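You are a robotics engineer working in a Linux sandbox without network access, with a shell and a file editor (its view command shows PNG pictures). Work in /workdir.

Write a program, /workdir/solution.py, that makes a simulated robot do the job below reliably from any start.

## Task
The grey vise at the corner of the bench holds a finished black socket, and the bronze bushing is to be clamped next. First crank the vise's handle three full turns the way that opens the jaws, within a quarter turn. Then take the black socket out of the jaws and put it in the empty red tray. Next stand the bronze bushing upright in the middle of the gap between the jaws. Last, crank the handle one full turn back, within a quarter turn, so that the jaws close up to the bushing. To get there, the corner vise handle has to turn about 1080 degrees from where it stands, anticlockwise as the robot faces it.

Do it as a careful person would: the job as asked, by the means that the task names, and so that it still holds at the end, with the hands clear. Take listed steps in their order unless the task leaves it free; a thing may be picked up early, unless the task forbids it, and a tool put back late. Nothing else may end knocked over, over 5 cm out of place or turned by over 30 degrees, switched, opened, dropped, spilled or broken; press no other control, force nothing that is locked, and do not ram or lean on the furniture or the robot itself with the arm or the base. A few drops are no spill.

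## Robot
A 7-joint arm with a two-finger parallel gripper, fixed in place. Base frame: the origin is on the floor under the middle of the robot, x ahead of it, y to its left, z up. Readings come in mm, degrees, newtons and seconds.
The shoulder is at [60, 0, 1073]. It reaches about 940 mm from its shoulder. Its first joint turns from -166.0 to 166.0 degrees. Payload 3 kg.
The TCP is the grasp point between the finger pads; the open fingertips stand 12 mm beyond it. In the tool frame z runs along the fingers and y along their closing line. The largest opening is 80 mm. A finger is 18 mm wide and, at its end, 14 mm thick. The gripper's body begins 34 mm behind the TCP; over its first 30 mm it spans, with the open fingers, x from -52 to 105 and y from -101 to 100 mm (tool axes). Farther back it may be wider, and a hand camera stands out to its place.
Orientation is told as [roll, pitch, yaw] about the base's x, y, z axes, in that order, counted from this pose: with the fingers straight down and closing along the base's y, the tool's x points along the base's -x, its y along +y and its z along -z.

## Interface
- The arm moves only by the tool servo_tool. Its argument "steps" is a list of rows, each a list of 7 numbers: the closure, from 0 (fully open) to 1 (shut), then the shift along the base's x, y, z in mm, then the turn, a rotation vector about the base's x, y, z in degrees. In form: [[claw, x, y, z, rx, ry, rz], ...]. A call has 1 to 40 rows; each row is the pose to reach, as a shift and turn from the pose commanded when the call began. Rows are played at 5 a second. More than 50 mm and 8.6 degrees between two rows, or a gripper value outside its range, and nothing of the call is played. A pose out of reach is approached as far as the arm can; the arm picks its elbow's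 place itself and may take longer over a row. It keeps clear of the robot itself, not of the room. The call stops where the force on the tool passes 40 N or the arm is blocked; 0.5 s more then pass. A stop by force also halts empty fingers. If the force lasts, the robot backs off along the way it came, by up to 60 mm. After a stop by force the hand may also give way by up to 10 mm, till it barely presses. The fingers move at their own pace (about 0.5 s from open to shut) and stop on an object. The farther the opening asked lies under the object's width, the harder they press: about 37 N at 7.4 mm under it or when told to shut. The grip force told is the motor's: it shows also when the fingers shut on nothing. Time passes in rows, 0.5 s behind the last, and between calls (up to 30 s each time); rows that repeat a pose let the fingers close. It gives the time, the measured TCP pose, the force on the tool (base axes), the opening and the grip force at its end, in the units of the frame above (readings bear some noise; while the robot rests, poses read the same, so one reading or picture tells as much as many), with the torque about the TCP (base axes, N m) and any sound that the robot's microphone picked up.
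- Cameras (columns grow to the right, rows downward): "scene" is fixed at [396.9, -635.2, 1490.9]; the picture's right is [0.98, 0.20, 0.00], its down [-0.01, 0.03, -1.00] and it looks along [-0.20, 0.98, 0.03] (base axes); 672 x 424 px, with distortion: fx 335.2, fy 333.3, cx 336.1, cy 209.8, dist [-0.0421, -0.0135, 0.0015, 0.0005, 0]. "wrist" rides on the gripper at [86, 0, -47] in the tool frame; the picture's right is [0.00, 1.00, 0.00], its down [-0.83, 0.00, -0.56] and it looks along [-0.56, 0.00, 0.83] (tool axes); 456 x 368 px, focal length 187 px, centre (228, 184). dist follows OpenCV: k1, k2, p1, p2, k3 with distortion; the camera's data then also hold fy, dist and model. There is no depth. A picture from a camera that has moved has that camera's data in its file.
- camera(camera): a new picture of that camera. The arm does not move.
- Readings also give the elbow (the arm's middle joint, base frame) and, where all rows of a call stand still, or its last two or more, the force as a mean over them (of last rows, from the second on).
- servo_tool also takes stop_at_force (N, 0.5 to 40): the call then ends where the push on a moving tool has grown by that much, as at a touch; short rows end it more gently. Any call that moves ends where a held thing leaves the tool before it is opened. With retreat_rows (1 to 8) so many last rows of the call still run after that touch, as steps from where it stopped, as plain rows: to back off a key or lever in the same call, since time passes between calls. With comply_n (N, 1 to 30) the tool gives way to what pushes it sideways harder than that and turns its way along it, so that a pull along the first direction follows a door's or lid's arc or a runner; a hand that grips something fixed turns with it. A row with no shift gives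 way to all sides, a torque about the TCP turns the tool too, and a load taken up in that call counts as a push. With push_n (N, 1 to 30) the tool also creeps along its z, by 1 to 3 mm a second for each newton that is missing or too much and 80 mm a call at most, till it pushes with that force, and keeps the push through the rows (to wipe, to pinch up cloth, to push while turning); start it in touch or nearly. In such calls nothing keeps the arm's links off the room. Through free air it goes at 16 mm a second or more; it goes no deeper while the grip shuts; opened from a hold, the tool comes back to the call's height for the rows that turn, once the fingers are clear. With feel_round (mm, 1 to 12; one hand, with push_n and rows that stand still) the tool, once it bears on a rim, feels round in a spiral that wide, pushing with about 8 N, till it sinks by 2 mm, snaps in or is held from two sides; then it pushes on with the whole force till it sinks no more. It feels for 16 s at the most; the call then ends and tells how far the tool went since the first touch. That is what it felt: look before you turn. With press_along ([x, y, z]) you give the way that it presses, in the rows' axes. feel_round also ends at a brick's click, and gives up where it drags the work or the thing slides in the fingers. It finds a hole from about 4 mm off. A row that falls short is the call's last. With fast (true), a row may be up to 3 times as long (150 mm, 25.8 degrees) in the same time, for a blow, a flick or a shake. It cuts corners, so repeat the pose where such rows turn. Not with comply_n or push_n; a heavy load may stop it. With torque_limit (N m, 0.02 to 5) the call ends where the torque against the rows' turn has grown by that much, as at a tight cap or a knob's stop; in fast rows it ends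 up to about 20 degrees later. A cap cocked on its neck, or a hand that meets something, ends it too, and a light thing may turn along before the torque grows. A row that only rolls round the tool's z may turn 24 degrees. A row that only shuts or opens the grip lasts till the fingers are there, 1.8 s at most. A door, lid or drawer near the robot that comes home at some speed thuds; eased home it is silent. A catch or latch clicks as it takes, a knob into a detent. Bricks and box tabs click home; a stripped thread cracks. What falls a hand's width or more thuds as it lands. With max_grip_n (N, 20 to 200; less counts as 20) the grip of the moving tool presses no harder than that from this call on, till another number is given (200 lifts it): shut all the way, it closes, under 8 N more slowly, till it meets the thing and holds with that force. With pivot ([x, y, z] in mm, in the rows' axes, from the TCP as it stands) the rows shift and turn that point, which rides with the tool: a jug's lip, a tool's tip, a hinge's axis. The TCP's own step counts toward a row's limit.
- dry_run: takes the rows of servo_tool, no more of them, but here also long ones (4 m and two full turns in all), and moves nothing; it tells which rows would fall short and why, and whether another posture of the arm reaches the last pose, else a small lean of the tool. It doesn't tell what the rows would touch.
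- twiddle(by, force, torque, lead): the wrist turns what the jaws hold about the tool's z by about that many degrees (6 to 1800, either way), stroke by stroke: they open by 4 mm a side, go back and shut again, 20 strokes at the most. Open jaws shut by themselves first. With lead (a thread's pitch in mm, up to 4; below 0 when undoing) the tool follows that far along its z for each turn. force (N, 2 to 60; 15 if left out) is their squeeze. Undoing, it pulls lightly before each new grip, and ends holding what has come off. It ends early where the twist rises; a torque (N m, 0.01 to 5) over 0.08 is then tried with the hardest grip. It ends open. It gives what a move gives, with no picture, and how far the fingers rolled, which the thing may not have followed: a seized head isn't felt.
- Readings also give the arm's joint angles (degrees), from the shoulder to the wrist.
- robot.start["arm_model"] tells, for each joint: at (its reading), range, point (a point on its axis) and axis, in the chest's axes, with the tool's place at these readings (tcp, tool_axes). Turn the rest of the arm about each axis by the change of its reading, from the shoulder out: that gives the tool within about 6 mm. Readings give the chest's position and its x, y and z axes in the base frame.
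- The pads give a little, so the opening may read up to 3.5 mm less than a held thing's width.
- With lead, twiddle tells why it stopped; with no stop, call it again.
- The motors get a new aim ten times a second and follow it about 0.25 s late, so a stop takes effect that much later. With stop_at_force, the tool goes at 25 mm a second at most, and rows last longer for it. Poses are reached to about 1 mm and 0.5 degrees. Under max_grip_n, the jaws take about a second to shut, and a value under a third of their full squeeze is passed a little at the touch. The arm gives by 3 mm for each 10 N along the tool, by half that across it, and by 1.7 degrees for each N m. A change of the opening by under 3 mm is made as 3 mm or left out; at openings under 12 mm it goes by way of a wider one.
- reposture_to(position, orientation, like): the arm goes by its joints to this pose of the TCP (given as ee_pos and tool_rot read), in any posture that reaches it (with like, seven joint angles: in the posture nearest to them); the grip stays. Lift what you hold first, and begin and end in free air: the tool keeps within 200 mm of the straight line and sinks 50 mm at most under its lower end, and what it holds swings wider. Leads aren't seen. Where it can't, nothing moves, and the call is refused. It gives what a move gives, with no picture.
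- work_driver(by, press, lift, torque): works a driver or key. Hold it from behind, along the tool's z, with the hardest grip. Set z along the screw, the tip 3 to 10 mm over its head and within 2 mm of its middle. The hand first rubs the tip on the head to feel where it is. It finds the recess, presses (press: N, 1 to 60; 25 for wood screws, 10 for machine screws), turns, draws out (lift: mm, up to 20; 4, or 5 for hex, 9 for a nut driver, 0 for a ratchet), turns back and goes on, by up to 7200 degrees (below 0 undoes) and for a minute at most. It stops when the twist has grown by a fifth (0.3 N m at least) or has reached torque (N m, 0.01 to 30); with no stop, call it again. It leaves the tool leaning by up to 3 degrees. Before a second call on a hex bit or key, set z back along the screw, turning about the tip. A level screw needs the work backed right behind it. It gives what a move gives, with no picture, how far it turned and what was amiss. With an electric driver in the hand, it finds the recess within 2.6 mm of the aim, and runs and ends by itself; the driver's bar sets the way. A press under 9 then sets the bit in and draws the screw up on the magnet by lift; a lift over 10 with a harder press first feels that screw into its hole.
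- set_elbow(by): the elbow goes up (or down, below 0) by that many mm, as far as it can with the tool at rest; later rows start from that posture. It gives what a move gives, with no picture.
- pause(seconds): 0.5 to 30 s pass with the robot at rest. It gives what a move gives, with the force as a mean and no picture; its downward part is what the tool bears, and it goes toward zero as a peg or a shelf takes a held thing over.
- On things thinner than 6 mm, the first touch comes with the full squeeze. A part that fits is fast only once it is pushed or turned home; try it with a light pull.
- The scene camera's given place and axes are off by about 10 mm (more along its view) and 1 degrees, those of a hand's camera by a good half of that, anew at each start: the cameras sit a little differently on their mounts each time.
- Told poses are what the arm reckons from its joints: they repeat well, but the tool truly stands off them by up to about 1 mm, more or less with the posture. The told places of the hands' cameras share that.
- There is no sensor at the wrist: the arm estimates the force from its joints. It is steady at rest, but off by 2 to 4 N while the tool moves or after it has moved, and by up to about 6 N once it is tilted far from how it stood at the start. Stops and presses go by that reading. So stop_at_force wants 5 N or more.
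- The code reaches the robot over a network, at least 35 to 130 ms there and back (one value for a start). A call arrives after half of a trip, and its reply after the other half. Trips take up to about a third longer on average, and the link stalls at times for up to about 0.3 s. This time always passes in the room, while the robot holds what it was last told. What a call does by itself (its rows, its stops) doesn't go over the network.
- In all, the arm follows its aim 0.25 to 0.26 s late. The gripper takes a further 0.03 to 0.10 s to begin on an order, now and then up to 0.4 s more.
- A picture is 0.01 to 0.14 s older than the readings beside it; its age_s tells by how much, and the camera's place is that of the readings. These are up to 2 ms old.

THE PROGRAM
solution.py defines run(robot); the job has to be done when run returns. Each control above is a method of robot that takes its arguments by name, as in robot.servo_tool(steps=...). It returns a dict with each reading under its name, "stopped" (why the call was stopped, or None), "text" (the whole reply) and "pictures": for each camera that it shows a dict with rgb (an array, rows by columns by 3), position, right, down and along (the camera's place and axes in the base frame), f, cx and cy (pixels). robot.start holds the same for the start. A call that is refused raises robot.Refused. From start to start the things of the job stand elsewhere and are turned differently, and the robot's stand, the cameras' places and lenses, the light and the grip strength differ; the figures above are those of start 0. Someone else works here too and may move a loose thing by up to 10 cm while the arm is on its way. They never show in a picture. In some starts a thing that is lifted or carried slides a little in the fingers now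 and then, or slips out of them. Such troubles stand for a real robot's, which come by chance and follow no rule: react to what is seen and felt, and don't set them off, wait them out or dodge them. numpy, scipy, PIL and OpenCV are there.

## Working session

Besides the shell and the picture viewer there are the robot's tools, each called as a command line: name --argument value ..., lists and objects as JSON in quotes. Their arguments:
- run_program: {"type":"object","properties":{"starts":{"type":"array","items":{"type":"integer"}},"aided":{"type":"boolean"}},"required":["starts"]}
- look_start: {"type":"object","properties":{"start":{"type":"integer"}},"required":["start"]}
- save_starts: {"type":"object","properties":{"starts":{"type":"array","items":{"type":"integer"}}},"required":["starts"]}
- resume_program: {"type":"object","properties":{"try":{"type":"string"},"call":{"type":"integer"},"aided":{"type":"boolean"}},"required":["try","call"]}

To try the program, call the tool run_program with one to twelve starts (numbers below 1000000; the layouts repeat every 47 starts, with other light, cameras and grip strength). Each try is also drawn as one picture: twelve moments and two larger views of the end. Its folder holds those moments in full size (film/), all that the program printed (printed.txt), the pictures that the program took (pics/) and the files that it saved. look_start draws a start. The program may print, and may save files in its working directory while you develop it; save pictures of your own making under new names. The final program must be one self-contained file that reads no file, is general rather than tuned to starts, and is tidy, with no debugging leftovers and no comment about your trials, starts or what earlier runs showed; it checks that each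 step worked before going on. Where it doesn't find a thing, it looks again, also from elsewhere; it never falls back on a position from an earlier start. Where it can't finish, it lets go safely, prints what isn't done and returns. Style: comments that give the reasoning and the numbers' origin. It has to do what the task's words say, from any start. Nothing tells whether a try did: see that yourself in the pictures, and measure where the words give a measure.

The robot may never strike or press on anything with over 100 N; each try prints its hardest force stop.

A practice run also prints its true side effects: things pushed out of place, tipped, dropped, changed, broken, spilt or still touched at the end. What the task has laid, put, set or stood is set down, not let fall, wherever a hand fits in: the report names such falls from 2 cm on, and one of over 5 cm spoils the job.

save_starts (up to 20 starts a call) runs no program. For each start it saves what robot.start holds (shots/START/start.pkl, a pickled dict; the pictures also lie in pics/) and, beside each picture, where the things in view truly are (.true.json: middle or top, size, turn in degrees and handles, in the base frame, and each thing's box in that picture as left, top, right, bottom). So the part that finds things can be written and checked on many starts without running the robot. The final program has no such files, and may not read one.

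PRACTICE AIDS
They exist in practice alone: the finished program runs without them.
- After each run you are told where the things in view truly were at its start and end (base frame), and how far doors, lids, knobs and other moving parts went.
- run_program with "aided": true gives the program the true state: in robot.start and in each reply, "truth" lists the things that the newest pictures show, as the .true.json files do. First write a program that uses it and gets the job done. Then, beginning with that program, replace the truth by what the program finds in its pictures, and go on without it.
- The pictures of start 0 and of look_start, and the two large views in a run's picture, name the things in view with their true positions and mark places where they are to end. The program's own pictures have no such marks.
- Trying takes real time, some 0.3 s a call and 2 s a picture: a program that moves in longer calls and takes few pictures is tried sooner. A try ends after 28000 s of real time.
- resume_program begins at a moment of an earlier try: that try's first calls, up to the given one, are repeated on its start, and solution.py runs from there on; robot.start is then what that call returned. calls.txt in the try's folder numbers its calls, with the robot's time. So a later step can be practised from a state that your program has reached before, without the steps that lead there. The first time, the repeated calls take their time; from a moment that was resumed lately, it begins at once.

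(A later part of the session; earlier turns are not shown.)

```bash
cd /workdir; ls; ls dev dev/parts; wc -l dev/parts/*.py; cat dev/build.sh; ls runs | tail -30
```

```text
__pycache__
dev
pics
runs
shots
solution.py
start0
tab.py
dev:
base.py
build.sh
cal.pkl
dims.py
e1.py
e2.py
e3.py
e4.py
e5.py
ex.py
load.py
mont.py
parts
t1.py
tri.py
zoom.py

dev/parts:
10_geom.py
20_hand.py
25_things.py
30_view.py
40_find.py
50_plan.py
60_arm.py
70_job.py
85_debug.py
  108 dev/parts/10_geom.py
   22 dev/parts/20_hand.py
  193 dev/parts/25_things.py
  160 dev/parts/30_view.py
  197 dev/parts/40_find.py
   89 dev/parts/50_plan.py
   75 dev/parts/60_arm.py
  510 dev/parts/70_job.py
   14 dev/parts/85_debug.py
 1368 total
cd /workdir/dev; cat parts/[1-8]*.py > ../solution.py; python3 -m py_compile ../solution.py && wc -l ../solution.py
002_start1
005_start1
006_start1
007_start1
008_start0
009_start10
009_start11
009_start13
009_start2
009_start32
009_start4
009_start6
009_start7
009_start8
009_start9
```

```bash
cd /workdir/dev/parts; cat 10_geom.py 20_hand.py 25_things.py 30_view.py
```

```text
import itertools
import warnings
from dataclasses import dataclass, replace

import cv2
import numpy as np
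from scipy.optimize import least_squares
from scipy.spatial import ConvexHull
from scipy.spatial.transform import Rotation

# ---------------------------------------------------------------- geometry

X, Y, UP = np.eye(3)
FINGERS_DOWN = np.diag([-1.0, 1.0, -1.0])  # the tool's axes at roll = pitch = yaw = 0


class Trouble(Exception):
    """A step has failed in a way that the program cannot put right."""


def unit(vector):
    return np.asarray(vector, float) / np.linalg.norm(vector)


def turn(axis, degrees):
    return Rotation.from_rotvec(unit(axis) * np.radians(degrees)).as_matrix()


def turn_between(start, end):
    """The rotation vector (degrees, base axes) that takes one set of axes into another."""
    return Rotation.from_matrix(end @ start.T).as_rotvec(degrees=True)


def wrap(degrees):
    return (degrees + 180.0) % 360.0 - 180.0


def bearing(vector):
    return float(np.degrees(np.arctan2(vector[1], vector[0])))


def tool_axes(heading, tilt, roll=0.0):
    """Fingers leaning from straight down towards a heading, closing across that heading.

    Roll 0 has the camera on the near, low side of the hand; roll 180 on the far, high side.
    """
    return turn(UP, heading) @ turn(Y, -tilt) @ FINGERS_DOWN @ turn(UP, roll)


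class Solid:
    """A convex body, for lines of sight and for clearances."""

    def __init__(self, corners):
        self.corners = np.asarray(corners, float)
        self.hull = ConvexHull(self.corners)
        planes = np.unique(self.hull.equations.round(5), axis=0)
        self.normals, self.offsets = planes[:, :3], planes[:, 3]

    def wire(self, step=4.0):
        """Points along the body's edges."""
        points = []
        for face, (corners, neighbours) in enumerate(zip(self.hull.simplices, self.hull.neighbors)):
            for k, other in enumerate(neighbours):
                if other > face and self.hull.equations[face, :3] @ self.hull.equations[other, :3] < 0.999:
                    start, end = self.corners[np.delete(corners, k)]
                    points.append(np.linspace(start, end, int(np.linalg.norm(end - start) / step) + 2))
        return np.vstack(points)

    def clearance(self, points):
        """A lower bound on each point's distance from the body; negative inside."""
        return (points @ self.normals.T + self.offsets).max(axis=-1)

    def hides(self, eye, points, shrink=0.7):
        """Which points the body hides from the eye. It is shrunk so that its own edges show."""
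        at_eye = self.normals @ eye + self.offsets + shrink
        at_point = points @ self.normals.T + self.offsets + shrink
        crossing = at_eye / np.where(at_eye == at_point, 1e-9, at_eye - at_point)
        enter = np.where(at_eye > 0, np.where(at_point > 0, 2.0, crossing), 0.0).max(axis=-1)
        leave = np.where((at_point > 0) & (at_eye <= 0), crossing, 1.0).min(axis=-1)
        return enter < leave


def prism(profile, y_from, y_to):
    """A solid with this (x, z) outline, drawn out along y."""
    return Solid([(x, y, z) for x, z in profile for y in (y_from, y_to)])


def block(xs, ys, zs):
    return Solid([(x, y, z) for x in xs for y in ys for z in zs])


def circle(count):
    angles = np.arange(count) * 2 * np.pi / count
    return np.column_stack([np.cos(angles), np.sin(angles), np.zeros(count)])


def drum(centre, radius, height):
    ring = np.asarray(centre) + radius * circle(16)
    return Solid(np.vstack([ring, ring + height * UP]))


def pieces(start, end, length=12.0):
    """A straight edge cut into short pieces (n x 2 x 3), leaving out 2 mm at its corners."""
    start, end = np.asarray(start, float), np.asarray(end, float)
    inset = 2.0 * unit(end - start)
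    marks = np.linspace(start + inset, end - inset, max(1, round(np.linalg.norm(end - start) / length)) + 1)
    return np.stack([marks[:-1], marks[1:]], axis=1)


# The hand in the tool frame, from the data sheet's spans and its outline seen from the side.
HAND_BODY = prism([(-17, -34), (17, -34), (22, -50), (32, -95), (32, -110), (-32, -110), (-32, -95), (-22, -50)],
                  -102, 102)
HAND_FITTINGS = [
    prism([(77, -60), (95, -46), (107, -65), (88, -79)], -14, 14),  # the camera
    prism([(25, -88), (28, -98), (84, -74), (80, -64)], -6, 6),  # its bracket
    block((-53, -28), (-25, 25), (-82, -44)),  # the box on the other side
    drum((0, 0, -260), 48, 155),  # the wrist
]


def finger_solids(opening):
    """Each finger is a pad and a crooked shank behind it."""
    solids = []
    for side in (-1, 1):
        pad = side * opening / 2
        shank = ((9, 5, -8), (9, 15, -8), (11, 12, -34), (11, 27, -34), (11, 27, -22))
        solids.append(block((-9, 9), (pad, pad + side * 14), (-9, 12)))
        solids.append(Solid([(sign * x, pad + side * y, z) for sign in (-1, 1) for x, y, z in shank]))
    return solids


# ---------------------------------------------------------------- the things, as measured (mm)

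BENCH_HEIGHT = 900.0  # only seeds the search for the vise; the fit then measures the height

# The vise's frame: x from the fixed jaw's face towards the back, y to the left, z up from the bench.
JAW_HALF_WIDTH = 65.0
JAW_TOP = 180.0
PLATE = 8.0  # thickness of each jaw's steel face
SLIDE_TOP = 98.0  # work stands on the slide bar, which travels with the moving jaw
BENCH_FRONT, BENCH_LEFT = -40.0, 120.0  # the bench's edges at the vise's corner
SPINDLE_HEIGHT = 78.0
LEAD = 6.0  # jaw travel per turn; anticlockwise opens
CRANK_RADIUS = 68.0
BAR_OFFSET, BAR_RADIUS, BAR_LENGTH = 99.5, 5.5, 146.0  # offsets count from the moving jaw's face
KNOB_OFFSET, KNOB_RADIUS, KNOB_LENGTH = 132.0, 9.0, 50.0

TRAY_HALF = np.array([110.0, 80.0])  # outside, at the rim
TRAY_RIM, TRAY_FLOOR = 50.0, 4.0


@dataclass(frozen=True)
class Frame:
    """A level frame on the bench."""
    origin: np.ndarray
    yaw: float

    @property
    def axes(self):
        return turn(UP, self.yaw)

    def world(self, points):
        return np.asarray(points, float) @ self.axes.T + self.origin

    def local(self, points):
        return (np.asarray(points, float) - self.origin) @ self.axes

    def bodies(self):
        """The corners of each of its solids, in the base frame."""
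        return [self.world(solid.corners) for solid in self.solids()]


@dataclass(frozen=True)
class Vise(Frame):
    gap: float

    def solids(self):
        """The castings, the steel faces and the slide, in the vise's frame."""
        half, face = JAW_HALF_WIDTH, -self.gap
        return [
            prism([(PLATE, JAW_TOP), (49, JAW_TOP), (84, 110), (PLATE, 110)], -half, half),  # fixed jaw
            block((0, PLATE), (-half, half), (145, JAW_TOP - 1)),
            block((PLATE, 160), (-41, 41), (20, 130)),  # body and anvil
            block((PLATE, 150), (-55, 55), (20, 60)),
            drum((70, 0, 0), 95, 22),  # swivel base
            block((face, PLATE), (-28, 28), (50, SLIDE_TOP - 1)),
            block((face - PLATE, face), (-half, half), (145, JAW_TOP - 1)),
            prism([(face - PLATE, JAW_TOP), (face - 46, JAW_TOP), (face - 71, 110), (face - 71, 45),
                   (face - PLATE, 45)], -half, half),  # moving jaw
        ]

    def edges(self):
        """The crisp edges of the painted castings, in the vise's frame."""
        half, face = JAW_HALF_WIDTH, -self.gap
        across = ((49, JAW_TOP, half), (PLATE, JAW_TOP - 0.5, half), (face - PLATE, JAW_TOP - 0.5, half),
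                  (face - 46, JAW_TOP, half), (face - 71, 45, half), (160, 130, 41))
        flanks = (([(PLATE, JAW_TOP), (49, JAW_TOP), (84, 110)], half), ([(78, 129.5), (160, 129.5)], 41),
                  ([(face - PLATE, JAW_TOP), (face - 46, JAW_TOP), (face - 71, 110), (face - 71, 45)], half))
        found = [pieces((x, -y, z), (x, y, z)) for x, z, y in across]
        for path, y in flanks:
            for (x0, z0), (x1, z1) in zip(path, path[1:]):
                found += [pieces((x0, side, z0), (x1, side, z1)) for side in (-y, y)]
        return np.vstack(found)

    def hider(self):
        """A test of which points (base frame) the vise hides from an eye."""
        solids = self.solids()
        return lambda eye, points: np.any([s.hides(self.local(eye), self.local(points)) for s in solids], axis=0)

    def crank_point(self, angle, offset, radius=CRANK_RADIUS):
        """A point that turns with the crank. Angle 0 is knob down; anticlockwise counts up."""
        arm = turn(-X, angle) @ (-radius * UP)
        return self.world(arm + (-self.gap - offset, 0.0, SPINDLE_HEIGHT))

    def crank_parts(self, angle):
        """The knob, the bar and the spindle's head, in the base frame."""
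        cross, spindle = self.crank_point(angle, BAR_OFFSET, 0.0), self.axes[:, 0]
        return [Tube("knob", KNOB_RADIUS, 0.0, KNOB_LENGTH, black).at(self.crank_point(angle, KNOB_OFFSET), spindle),
                Tube("bar", BAR_RADIUS, 0.0, BAR_LENGTH, None).at(cross, self.crank_point(angle, BAR_OFFSET) - cross),
                Tube("head", 13.0, 0.0, 40.0, None).at(cross + 9.0 * spindle, spindle)]


@dataclass(frozen=True)
class Tray(Frame):
    def solids(self):
        (x, y), heights = TRAY_HALF, (0, TRAY_RIM)
        return ([block((side * x, side * (x - 5)), (-y, y), heights) for side in (-1, 1)]
                + [block((-x, x), (side * y, side * (y - 5)), heights) for side in (-1, 1)])

    def edges(self):
        corners = [(sx * TRAY_HALF[0], sy * TRAY_HALF[1], TRAY_RIM) for sx, sy in ((1, 1), (-1, 1), (-1, -1), (1, -1))]
        return np.vstack([pieces(corners[k - 1], corners[k], 20.0) for k in range(4)])


def ramp(values, low, high):
    return np.clip((values - low) / (high - low), 0.0, 1.0)


# Colour tests, from 0 to 1. They use ratios of the channels, so that brightness drops out.

def blue_grey(rgb):
    return ramp((rgb[..., 2] - rgb[..., 0]) / (rgb.sum(axis=-1) + 30), -0.04, 0.08)


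def red(rgb):
    return ramp((rgb[..., 0] - rgb[..., 1]) / (rgb[..., 0] + 15), 0.3, 0.5)


def bronze(rgb):
    r, g, b = np.moveaxis(rgb, -1, 0)
    green_lack = (r - g) / (r + 10)  # about 0.25 on bronze, 0 on the olive bench, 0.7 on the tray
    return ramp((r - b) / (r + 10), 0.25, 0.42) * ramp(green_lack, 0.08, 0.16) * ramp(green_lack, 0.55, 0.42)


def black(rgb):
    return ramp(rgb.max(axis=-1) / np.median(rgb), 0.85, 0.5)


@dataclass(frozen=True)
class Tube:
    """A hollow cylinder, and once it has been seen, its centre and axis in the base frame."""
    name: str
    radius: float
    bore: float
    length: float
    colour: object
    centre: np.ndarray = None
    axis: np.ndarray = None

    def at(self, centre, axis=UP):
        return replace(self, centre=np.array(centre, float), axis=unit(axis))

    @property
    def top(self):
        return self.centre + self.axis * self.length / 2

    @property
    def foot(self):
        return self.centre - self.axis * self.length / 2

    @property
    def lean(self):
        return float(np.degrees(np.arccos(min(1.0, abs(self.axis[2])))))

    def ring(self, count):
        """Unit vectors round the axis."""
        side = unit(np.cross(self.axis, (0.8, 0.5, 0.33)))  # any direction that no axis takes
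        return circle(count)[:, :2] @ np.array([side, np.cross(self.axis, side)])

    def corners(self):
        return np.vstack([end + self.radius * self.ring(24) for end in (self.foot, self.top)])

    def flanks(self, eye):
        """The two lines where the eye's rays graze the wall."""
        to_eye = eye - self.centre
        to_eye = to_eye - self.axis * (to_eye @ self.axis)
        cosine = min(0.99, self.radius / np.linalg.norm(to_eye))
        near, side = cosine * unit(to_eye), np.sqrt(1 - cosine ** 2) * np.cross(self.axis, unit(to_eye))
        return np.vstack([pieces(self.foot + offset, self.top + offset, 9.0)
                          for offset in (self.radius * (near + side), self.radius * (near - side))])

    def edges(self, eye):
        """The flanks, and the rim and the bore of each end."""
        ring = self.ring(24)
        chords = np.stack([ring, np.roll(ring, 1, axis=0)], axis=1) / np.cos(np.pi / 24)
        return np.vstack([self.flanks(eye)] + [end + radius * chords for end in (self.top, self.foot)
                                               for radius in (self.radius, self.bore)])

    def faces(self, eye, edge_pieces):
        """Which pieces of edges() the tube itself does not hide."""
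        offset, to_eye = edge_pieces.mean(axis=1) - self.centre, eye - edge_pieces.mean(axis=1)
        along = offset @ self.axis
        outward = offset - np.outer(along, self.axis)
        on_wall = np.linalg.norm(outward, axis=1) > self.radius - 1.0
        on_end = np.abs(along) > self.length / 2 - 1.0
        end_shows = np.sign(along) * (to_eye @ self.axis) > 0.15 * np.linalg.norm(to_eye, axis=1)
        over_wall = np.linalg.norm(np.cross(eye - self.centre, self.axis)) > 1.3 * self.radius
        return np.where(on_end, end_shows | (on_wall & ((outward * to_eye).sum(axis=1) > 0)), over_wall)


SOCKET = Tube("socket", radius=21.5, bore=10.5, length=75.0, colour=black)
BUSHING = Tube("bushing", radius=28.0, bore=21.0, length=70.0, colour=bronze)


# ---------------------------------------------------------------- pictures

class View:
    """One wrist picture with the pose of the hand that took it.

    The camera truly sits some millimetres and a degree from where it is told to. `mount` holds
    that error (a shift in mm and a turn in degrees, in the camera's axes). All views of a run
    share the one array, which the fit of the vise fills in.
    """

    def __init__(self, picture, tcp, tool, opening, mount):
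        self.rgb = cv2.GaussianBlur(picture["rgb"].astype(np.float32), (0, 0), 0.7)
        self.told_eye = np.array(picture["position"], float)
        self.told_axes = np.column_stack([picture["right"], picture["down"], picture["along"]])
        self.focal = picture["f"]
        self.centre = np.array([picture["cx"], picture["cy"]]) - 0.5  # pixel i spans i to i + 1
        self.size = np.array(self.rgb.shape[1::-1])
        self.tcp, self.tool, self.mount = np.array(tcp, float), np.array(tool), mount
        self.opening = opening
        self.hand = [HAND_BODY] + finger_solids(opening)

    def eye(self, mount=None):
        return self.told_eye + self.told_axes @ (self.mount if mount is None else mount)[:3]

    def axes(self, mount=None):
        error = (self.mount if mount is None else mount)[3:]
        return self.told_axes @ Rotation.from_rotvec(error, degrees=True).as_matrix()

    def project(self, points, mount=None):
        local = (points - self.eye(mount)) @ self.axes(mount)
        return self.centre + self.focal * local[..., :2] / np.maximum(local[..., 2:], 1e-3)

    def on_level(self, pixels, z):
        """The points at height z that these pixels show."""
        flat = (np.asarray(pixels, float) - self.centre) / self.focal
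        rays = np.concatenate([flat, np.ones(flat.shape[:-1] + (1,))], axis=-1) @ self.axes().T
        return self.eye() + rays * (z - self.eye()[2]) / np.minimum(rays[..., 2:], -1e-3)

    def shows(self, points, margin=3.0):
        """Which points lie in the picture and more than margin (mm) from being behind the hand."""
        pixels = self.project(points)
        seen = ((pixels > 4) & (pixels < self.size - 5)).all(axis=-1)
        eye, local = (self.eye() - self.tcp) @ self.tool, (points - self.tcp) @ self.tool
        for part in self.hand:
            seen &= ~part.hides(eye, local, -margin)
        return seen

    def shadow(self, corners):
        """The outline in the picture of a convex body, in sixteenths of a pixel."""
        return cv2.convexHull((16 * np.clip(self.project(corners), -1500, 1500)).astype(np.int32))

    def evidence(self, colour, covers=()):
        """A map of how much each pixel speaks for the colour; 0 on the hand and on the covers."""
        free = np.ones(self.rgb.shape[:2], np.uint8)
        for corners in [self.tcp + part.corners @ self.tool.T for part in self.hand[1:]] + list(covers):
            if ((corners - self.eye()) @ self.axes()[:, 2] > 5.0).all():
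                cv2.fillConvexPoly(free, self.shadow(corners), 0, shift=4)
        return ((colour(self.rgb) - 0.5) * cv2.erode(free, np.ones((5, 5), np.uint8))).astype(np.float32)

    def sample(self, pixels, image=None):
        """Interpolated values of the picture, or of a map made from it, at pixels (... x 2)."""
        image = self.rgb if image is None else image
        flat = np.clip(pixels.reshape(-1, 2), -1, 1e4).astype(np.float32)
        rows = np.resize(flat, (len(flat) // 512 + 1, 512, 2))  # remap wants a 2-D grid
        values = cv2.remap(image, rows, None, cv2.INTER_LINEAR, borderMode=cv2.BORDER_REPLICATE)
        return values.reshape(-1, *image.shape[2:])[:len(flat)].reshape(pixels.shape[:-1] + image.shape[2:])

    def snap(self, edge_pieces, reach):
        """For each piece of model edge, the best colour step within reach (pixels) across it.

        Gives the steps' pixels, the pieces' normals in the picture, and weights from 0 to 1.
        """
        ends = self.project(edge_pieces)
        middle, half = ends.mean(axis=1), (ends[:, 1] - ends[:, 0]) / 2
        normal = half[:, ::-1] * [-1, 1] / np.maximum(np.linalg.norm(half, axis=1, keepdims=True), 1e-6)
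        across = np.arange(-reach - 1.0, reach + 1.01, 0.5)
        spots = (middle[:, None, None] + across[:, None, None] * normal[:, None, None]
                 + np.linspace(-0.8, 0.8, 5)[:, None] * half[:, None, None])
        profile = self.sample(spots).mean(axis=2)
        step = np.linalg.norm(profile[:, 2:] - profile[:, :-2], axis=-1)
        inner, offsets = step[:, 1:-1], across[2:-2]
        peaks = np.where((inner >= step[:, :-2]) & (inner > step[:, 2:]), inner, 0.0)
        # Beyond 25 grey levels a pixel a step is sure to be an edge, and nearness decides.
        best = (np.minimum(peaks, 25.0) * np.exp(-(offsets / reach) ** 2)).argmax(axis=1)
        before, peak, after = (step[np.arange(len(best)), best + k] for k in range(3))
        fine = np.clip(0.25 * (after - before) / np.maximum(2 * peak - before - after, 1e-6), -0.25, 0.25)
        weight = np.clip((peaks[np.arange(len(best)), best] - 2.0) / 8.0, 0.0, 1.0)  # grain makes about 2
        return middle + (offsets[best] + fine)[:, None] * normal, normal, weight


def fit_edges(views, outline, visible, start, spread, reaches, mount_of=lambda values: None):
    """Adjust a model's values until its outline lies on the edges in the views.

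    outline(values, view) gives edge pieces in the base frame and visible(values, view, pieces)
    tells which of them show. spread says how far each value may be from start. The search
    narrows through reaches (pixels). Gives the values and the share of pieces met within a pixel.
    """
    start, spread = np.array(start, float), np.array(spread, float)
    values, share = start.copy(), 0.0
    for reach in reaches:
        matches = []
        for view in views:
            view.mount[:] = view.mount if mount_of(values) is None else mount_of(values)
            edge_pieces = outline(values, view)
            chosen = visible(values, view, edge_pieces)
            if chosen.any():
                matches.append((view, chosen, *view.snap(edge_pieces[chosen], reach)))
        if not matches:
            return values, 0.0
        weights = np.concatenate([match[-1] for match in matches])

        def misses(trial):
            return np.concatenate([
                ((view.project(outline(trial, view)[chosen], mount_of(trial)).mean(axis=1) - found) * normal).sum(axis=1)
                for view, chosen, found, normal, _ in matches])

        # Gauss-Newton steps with Cauchy weights, as some pieces always snap to the wrong edge.
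        miss = misses(values)
        slope = np.column_stack([(misses(values + 0.01 * nudge) - miss) / 0.01 for nudge in np.diag(spread)])
        scale, change = max(0.5, reach / 4), np.zeros(len(values))
        for _ in range(8):
            trust = weights / (1 + ((miss + slope @ change) / scale) ** 2) / scale ** 2
            change = np.linalg.solve(slope.T @ (trust[:, None] * slope) + np.eye(len(values)),
                                     -slope.T @ (trust * miss) - (values - start) / spread)
        values = values + change * spread
        share = float(np.mean((np.abs(miss + slope @ change) < 1.0) & (weights > 0.3)))
    return values, share


def fit_shadow(view, evidence, corners_of, starts, steps, keep=3):
    """Place a convex body so that its outline takes in as much evidence as it can.

    The best few starts climb by steps that halve. Gives the values and the mean evidence inside,
    which is 0.5 where all of the body shows in its colour.
    """
    def gain(values):
        outline = view.shadow(corners_of(values))
        low = np.clip(outline.min(axis=(0, 1)) // 16, 0, view.size - 1)
        high = np.clip(outline.max(axis=(0, 1)) // 16 + 2, 1, view.size)
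        patch = evidence[low[1]:high[1], low[0]:high[0]]
        inside = cv2.fillConvexPoly(np.zeros(patch.shape, np.uint8), (outline - 16 * low).astype(np.int32), 1, shift=4)
        return float((patch * inside).sum()), max(cv2.contourArea(outline) / 256, 1.0)

    def climb(values):
        best = gain(values)[0]
        for scale in (1.0, 0.5, 0.25, 0.125):
            for _ in range(12):
                trials = [values + sign * scale * step for step in np.diag(steps) for sign in (-1, 1)]
                gains = [gain(trial)[0] for trial in trials]
                if max(gains) <= best:
                    break
                values, best = trials[int(np.argmax(gains))], max(gains)
        return best, values

    ranked = sorted((np.array(start, float) for start in starts), key=lambda values: -gain(values)[0])
    _, values = max((climb(values) for values in ranked[:keep]), key=lambda result: result[0])
    total, area = gain(values)
    return values, total / area
```

```bash
cd /workdir/dev/parts; cat 40_find.py 50_plan.py
```

```text
# ---------------------------------------------------------------- finding things

def best_placements(view, colour, level, patches, yaws, count):
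    """Slide and turn a pattern over the picture, laid flat at the height `level`.

    patches are (x from, x to, y from, y to, weight) in the pattern's frame. The score is the
    weighted sum of their mean colour, with what cannot be seen counted as neither for nor against.
    Gives the best few as (score, x, y, yaw).
    """
    cell = 4.0
    span, small = np.arange(-520.0, 521.0, cell), np.arange(-160.0, 161.0, cell)
    middle = view.on_level(view.centre, level)
    ground = middle + np.dstack([*np.meshgrid(span, span), np.zeros((len(span), len(span)))])
    flat = (view.sample(view.project(ground), colour(view.rgb)) - 0.5) * view.shows(ground)
    offsets = np.dstack(np.meshgrid(small, small))
    scores = []
    for yaw in yaws:
        x, y = np.moveaxis(offsets @ turn(UP, yaw)[:2, :2], -1, 0)
        kernel = np.zeros(x.shape, np.float32)
        for x0, x1, y0, y1, weight in patches:
            inside = (x >= x0) & (x < x1) & (y >= y0) & (y < y1)
            kernel += weight * inside / inside.sum()
        scores.append(cv2.filter2D(flat.astype(np.float32), -1, kernel, borderType=cv2.BORDER_CONSTANT))
    best, best_yaw = np.max(scores, axis=0), np.argmax(scores, axis=0)
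    found = []
    for _ in range(count):
        spot = np.unravel_index(best.argmax(), best.shape)
        found.append((float(best[spot]), *ground[spot][:2], yaws[best_yaw[spot]]))
        best[np.linalg.norm(ground - ground[spot], axis=-1) < 30.0] = -1.0
    return found


def fit_vise(views, vise, reaches, mount=None, pose_spread=15.0):
    """Fit the vise's place, heading and gap; given a first guess of the mount, fit that too."""
    closed, wide, hidden = replace(vise, gap=40.0).edges(), replace(vise, gap=41.0).edges(), vise.solids()
    crank = block((-vise.gap - 160, -vise.gap - 71), (-14, 14), (0, 153))

    def model(values):
        return Vise(values[:3], values[3], values[4])

    def outline(values, view):
        return model(values).world(closed + (wide - closed) * (values[4] - 40.0))

    def visible(values, view, edge_pieces):
        eye, local = model(values).local(view.eye()), model(values).local(edge_pieces)
        covered = np.any([solid.hides(eye, local) for solid in hidden + [crank]], axis=0)
        return (view.shows(edge_pieces, 6.0) & ~covered).all(axis=1)

    start, spread = [*vise.origin, vise.yaw, vise.gap], [pose_spread] * 3 + [pose_spread / 3, 3.0]
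    if mount is None:
        values, share = fit_edges(views, outline, visible, start, spread, reaches)
        return model(values), share, None
    values, share = fit_edges(views, outline, visible, [*start, *mount], spread + [8.0] * 3 + [0.8] * 3,
                              reaches, lambda values: values[5:])
    return model(values), share, values[5:]


def spot_vise(view, gap):
    """The likeliest vise in one view from above, and the share of its edges that the picture has."""
    half, front = JAW_HALF_WIDTH, -gap - PLATE
    patches = [(PLATE, 49, -half, half, 0.5), (front - 38, front, -half, half, 0.5),  # two painted jaws
               (front, PLATE, -half, half, -0.4),  # bare steel and the work between them
               (front - 38, 49, half, half + 16, -0.3), (front - 38, 49, -half - 16, -half, -0.3)]
    yaws = outward(view.tcp) + np.arange(-75.0, 76.0, 5.0)  # the crank has to face the robot, more or less
    best = (None, 0.0)
    for score, x, y, yaw in best_placements(view, blue_grey, BENCH_HEIGHT + JAW_TOP, patches, yaws, 3):
        if score > 0.2:
            vise, share, _ = fit_vise([view], Vise(np.array([x, y, BENCH_HEIGHT]), yaw, gap), (8, 5, 3, 2))
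            best = max(best, (vise, share), key=lambda pair: pair[1])
    return best


def calibrate(views, vise):
    """Fit the vise and the camera's mount together, from views with the hand turned several ways.

    The mount may be 10 mm off, enough to catch neighbouring edges, so several guesses compete.
    """
    shifts = [np.zeros(3), *(7.0 * np.eye(3)), *(-7.0 * np.eye(3))]
    fits = [fit_vise(views, replace(vise, origin=vise.origin + views[0].told_axes @ shift), (12, 8, 6, 4, 3, 2),
                     np.concatenate([shift, np.zeros(3)])) for shift in shifts]
    vise, _, mount = max(fits, key=lambda fit: fit[1])
    vise, share, views[0].mount[:] = fit_vise(views, vise, (3, 2, 2), mount)
    return vise, share


def measure_gap(views, vise):
    """The vise with the gap that the views show. Guesses a turn to either side compete."""
    fits = [fit_vise(views, replace(vise, gap=vise.gap + change), (5, 3, 2, 2), pose_spread=0.5)
            for change in LEAD * np.arange(-3.0, 3.1, 1.0)]
    best, share, _ = max(fits, key=lambda fit: fit[1])
    return replace(vise, gap=best.gap), share


def find_knob(views, vise):
    """The crank's angle, from the flanks of its knob and bar, and the share of them that fits."""
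    hides = vise.hider()

    def outline(values, view):
        knob, bar, _ = vise.crank_parts(values[0])
        return np.vstack([knob.flanks(view.eye()), bar.flanks(view.eye())])

    def visible(values, view, edge_pieces):
        return (view.shows(edge_pieces) & ~hides(view.eye(), edge_pieces)).all(axis=1)

    def darkness(angle):  # the bar looks the same after half a turn; the black knob tells its ends apart
        core = np.array([vise.crank_point(angle, KNOB_OFFSET + step) for step in (-15, -5, 5, 15)])
        return np.mean([black(view.rgb)[tuple(np.clip(view.project(core), 0, view.size - 1).astype(int).T[::-1])]
                        for view in views])

    fits = [fit_edges(views, outline, visible, [angle], [5.0], (5, 2)) for angle in np.arange(0.0, 360.0, 6.0)]
    values, share = max(fits, key=lambda fit: fit[1] + 0.2 * darkness(fit[0][0]))
    return float(wrap(values[0])), share


def find_tray(view, vise, covers=()):
    """The red tray on the vise's bench, or None. covers are bodies that may hide parts of it."""
    bench, (x, y) = vise.origin[2], TRAY_HALF
    hull = block((-x, x), (-y, y), (0, TRAY_RIM)).corners
    rough = best_placements(view, red, bench + TRAY_RIM / 2, [(-x, x, -y, y, 1.0)], np.arange(0.0, 180.0, 15.0), 3)

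    def model(values):
        return Tray(np.array([*values[:2], bench]), values[2])

    starts = [(x, y, yaw) for _, x, y, _ in rough for yaw in np.arange(0.0, 180.0, 15.0)]
    values, filled = fit_shadow(view, view.evidence(red, vise.bodies() + list(covers)),
                                lambda values: model(values).world(hull), starts, [16.0, 16.0, 8.0], keep=8)
    # A tray stands on the bench top; red things on the floor show beyond its edges.
    on_bench = vise.local(model(values).origin)[0] > BENCH_FRONT
    return model(values) if filled > 0.15 and on_bench else None


def fit_tube(views, model, spread, reaches, hides):
    """Fit a tube whose pose is model(values), starting from zeros. Gives it and its share of edges."""
    def visible(values, view, edge_pieces):
        free = view.shows(edge_pieces) & ~hides(view.eye(), edge_pieces)
        return free.all(axis=1) & model(values).faces(view.eye(), edge_pieces)

    values, share = fit_edges(views, lambda values, view: model(values).edges(view.eye()), visible,
                              np.zeros(len(spread)), spread, reaches)
    return model(values), share


def find_standing(views, tube, feet, hides):
    """A tube standing on one of the spots `feet` (a grid a few mm fine), or None.

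    Its top shows as a ring of its own colour round a darker bore.
    """
    tops, rays = feet + tube.length * UP, circle(12)
    total, seen = np.zeros(len(feet)), np.zeros(len(feet))
    for view in views:
        ring = view.project(tops[:, None] + rays * (tube.radius + tube.bore) / 2)
        light = view.sample(ring).sum(axis=-1)
        dark = view.sample(view.project(tops[:, None] + rays * tube.bore * 0.65)).sum(axis=-1)
        contrast = np.quantile((light - dark) / (light + dark + 30), 0.25, axis=1)
        around = view.sample(view.project(tops[:, None] + rays * tube.bore * 0.9), tube.colour(view.rgb))
        colour = np.maximum(view.sample(ring, tube.colour(view.rgb)), around).mean(axis=1)
        shown = view.shows(tops) & ~hides(view.eye(), tops + 2.0 * UP)
        total, seen = total + shown * contrast * colour, seen + shown
    score = total / np.maximum(seen, 1)
    if score.max() < 0.08:
        return None
    centre = feet[score.argmax()] + tube.length / 2 * UP
    found, share = fit_tube(views, lambda values: tube.at(centre + values), [4.0, 4.0, 0.3], (4, 3, 2), hides)
    return found if share > 0.4 else None


def find_held(view, expected, hides):
    """Where a tube sits in the fingers, or None. It can slide along the pads and swing between them."""
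    along_pads, closing = view.tool[:, [0, 2]], view.tool[:, 1]

    def slid(values):
        swing = turn(closing, values[2])
        return expected.at(view.tcp + swing @ (expected.centre - view.tcp) + along_pads @ values[:2],
                           swing @ expected.axis)

    starts = [(x, z, swing) for x in (-8, 0, 8) for z in (-8, 0, 8, 16) for swing in (-20, -10, 0, 10, 20)]
    values, filled = fit_shadow(view, view.evidence(expected.colour), lambda values: slid(values).corners(),
                                starts, [3.0, 3.0, 4.0])
    if filled < 0.1:
        return None

    def refined(rough):
        def model(values):
            swing = turn(closing, values[3]) @ turn(np.cross(closing, rough.axis), values[4])
            return rough.at(rough.centre + view.tool @ values[:3], swing @ rough.axis)
        return fit_tube([view], model, [3.0, 1.0, 3.0, 4.0, 1.0], (8, 5, 3, 2), hides)

    found, share = max(refined(slid(values)), refined(expected), key=lambda fit: fit[1])
    return found if share > 0.4 else None


def spots(frame, xs, ys, z, step):
    """A level grid of points in the base frame."""
    x, y = np.meshgrid(np.arange(xs[0], xs[1] + 0.1, step), np.arange(ys[0], ys[1] + 0.1, step))
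    return frame.world(np.column_stack([x.ravel(), y.ravel(), np.full(x.size, z)]))


# ---------------------------------------------------------------- reach and clearance

# From the arm's model: joint 7 lies 207 mm behind the TCP, joint 6 is 88 mm to its side, and
# joint 6 gets at most 719 mm from the shoulder. The last few mm are left for the servo.
SHOULDER = np.array([60.0, 0.0, 1073.0])
WRIST_BACK, WRIST_OFFSET, STRETCH = 207.0, 88.0, 712.0
FULL_OPENING = 80.0


def outward(point):
    """The heading from the shoulder to a point."""
    return bearing(point - SHOULDER)


def spare_reach(tcp, tool):
    to_wrist = tcp - WRIST_BACK * tool[:, 2] - SHOULDER
    along = to_wrist @ tool[:, 2]
    return STRETCH - np.hypot(along, np.linalg.norm(to_wrist - along * tool[:, 2]) - WRIST_OFFSET)


def within_reach(tcp, tool):
    """The point itself, or the nearest towards the robot at its height that the tool reaches."""
    inward = turn(UP, outward(tcp)) @ -X
    while spare_reach(tcp, tool) < 0 and (SHOULDER - tcp) @ inward > 100:
        tcp = tcp + 2.0 * inward
    return tcp


def between(start, end, step=40.0, joint_7=None):
    """Poses on the straight way from one pose to another, close enough together to be rows.

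    With joint 7's reading, a long roll goes the way round that keeps it in its range, whose
    middle is at -45 degrees.
    """
    (tcp, tool), (tcp_to, tool_to) = start, end
    quaternion = Rotation.from_matrix(tool.T @ tool_to).as_quat()
    roll = wrap(2 * np.degrees(np.arctan2(quaternion[2], quaternion[3])))
    if joint_7 is not None and abs(roll) > 100:
        roll = wrap(joint_7 + roll + 45.0) - 45.0 - joint_7
    lean = Rotation.from_matrix(turn(UP, -roll) @ tool.T @ tool_to).as_rotvec()
    count = int(max(np.linalg.norm(tcp_to - tcp) / step, np.hypot(roll, np.degrees(np.linalg.norm(lean))) / 7.5)) + 1
    return [(tcp + (tcp_to - tcp) * k / count,
             tool @ turn(UP, roll * k / count) @ Rotation.from_rotvec(lean * k / count).as_matrix())
            for k in range(1, count + 1)]


class Shape:
    """Several convex bodies, with points along their edges for measuring clearances."""

    def __init__(self, solids):
        self.solids = solids
        self.wire = np.vstack([solid.wire() for solid in solids])

    def clearance(self, points):
        """The least distance from the points to the bodies, counted up to 40 mm."""
        least = 40.0
        for solid in self.solids:
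            low, high = solid.corners.min(axis=0) - least, solid.corners.max(axis=0) + least
            near = points[((points > low) & (points < high)).all(axis=1)]
            least = min(least, solid.clearance(near).min(initial=least))
        return least


def hand_shape(opening, load=None):
    """The hand in the tool frame, with the corners of what it holds."""
    return Shape([HAND_BODY, *HAND_FITTINGS, *finger_solids(opening)] + ([] if load is None else [Solid(load)]))


def clearance(hand, pose, room):
    tcp, tool = pose
    return min(room.clearance(tcp + hand.wire @ tool.T), hand.clearance((room.wire - tcp) @ tool))


def plan_route(start, end, hand, room, wanted=12.0):
    """The lowest way from pose to pose that keeps clear: straight if it can, else up, over and down."""
    def least(waypoints):
        poses = [pose for a, b in zip([start] + waypoints, waypoints) for pose in between(a, b, 20.0)]
        return min(clearance(hand, pose, room) for pose in poses)

    wanted = min(wanted, clearance(hand, start, room) - 1, clearance(hand, end, room) - 1)
    routes = [[end]]
    for height in max(start[0][2], end[0][2]) + np.arange(0.0, 181.0, 30.0):
        routes.append([(within_reach(np.array([*tcp[:2], height]), tool), tool) for tcp, tool in (start, end)] + [end])
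    for route in routes:
        if least(route) >= wanted:
            return route
    return max(routes, key=least)
```

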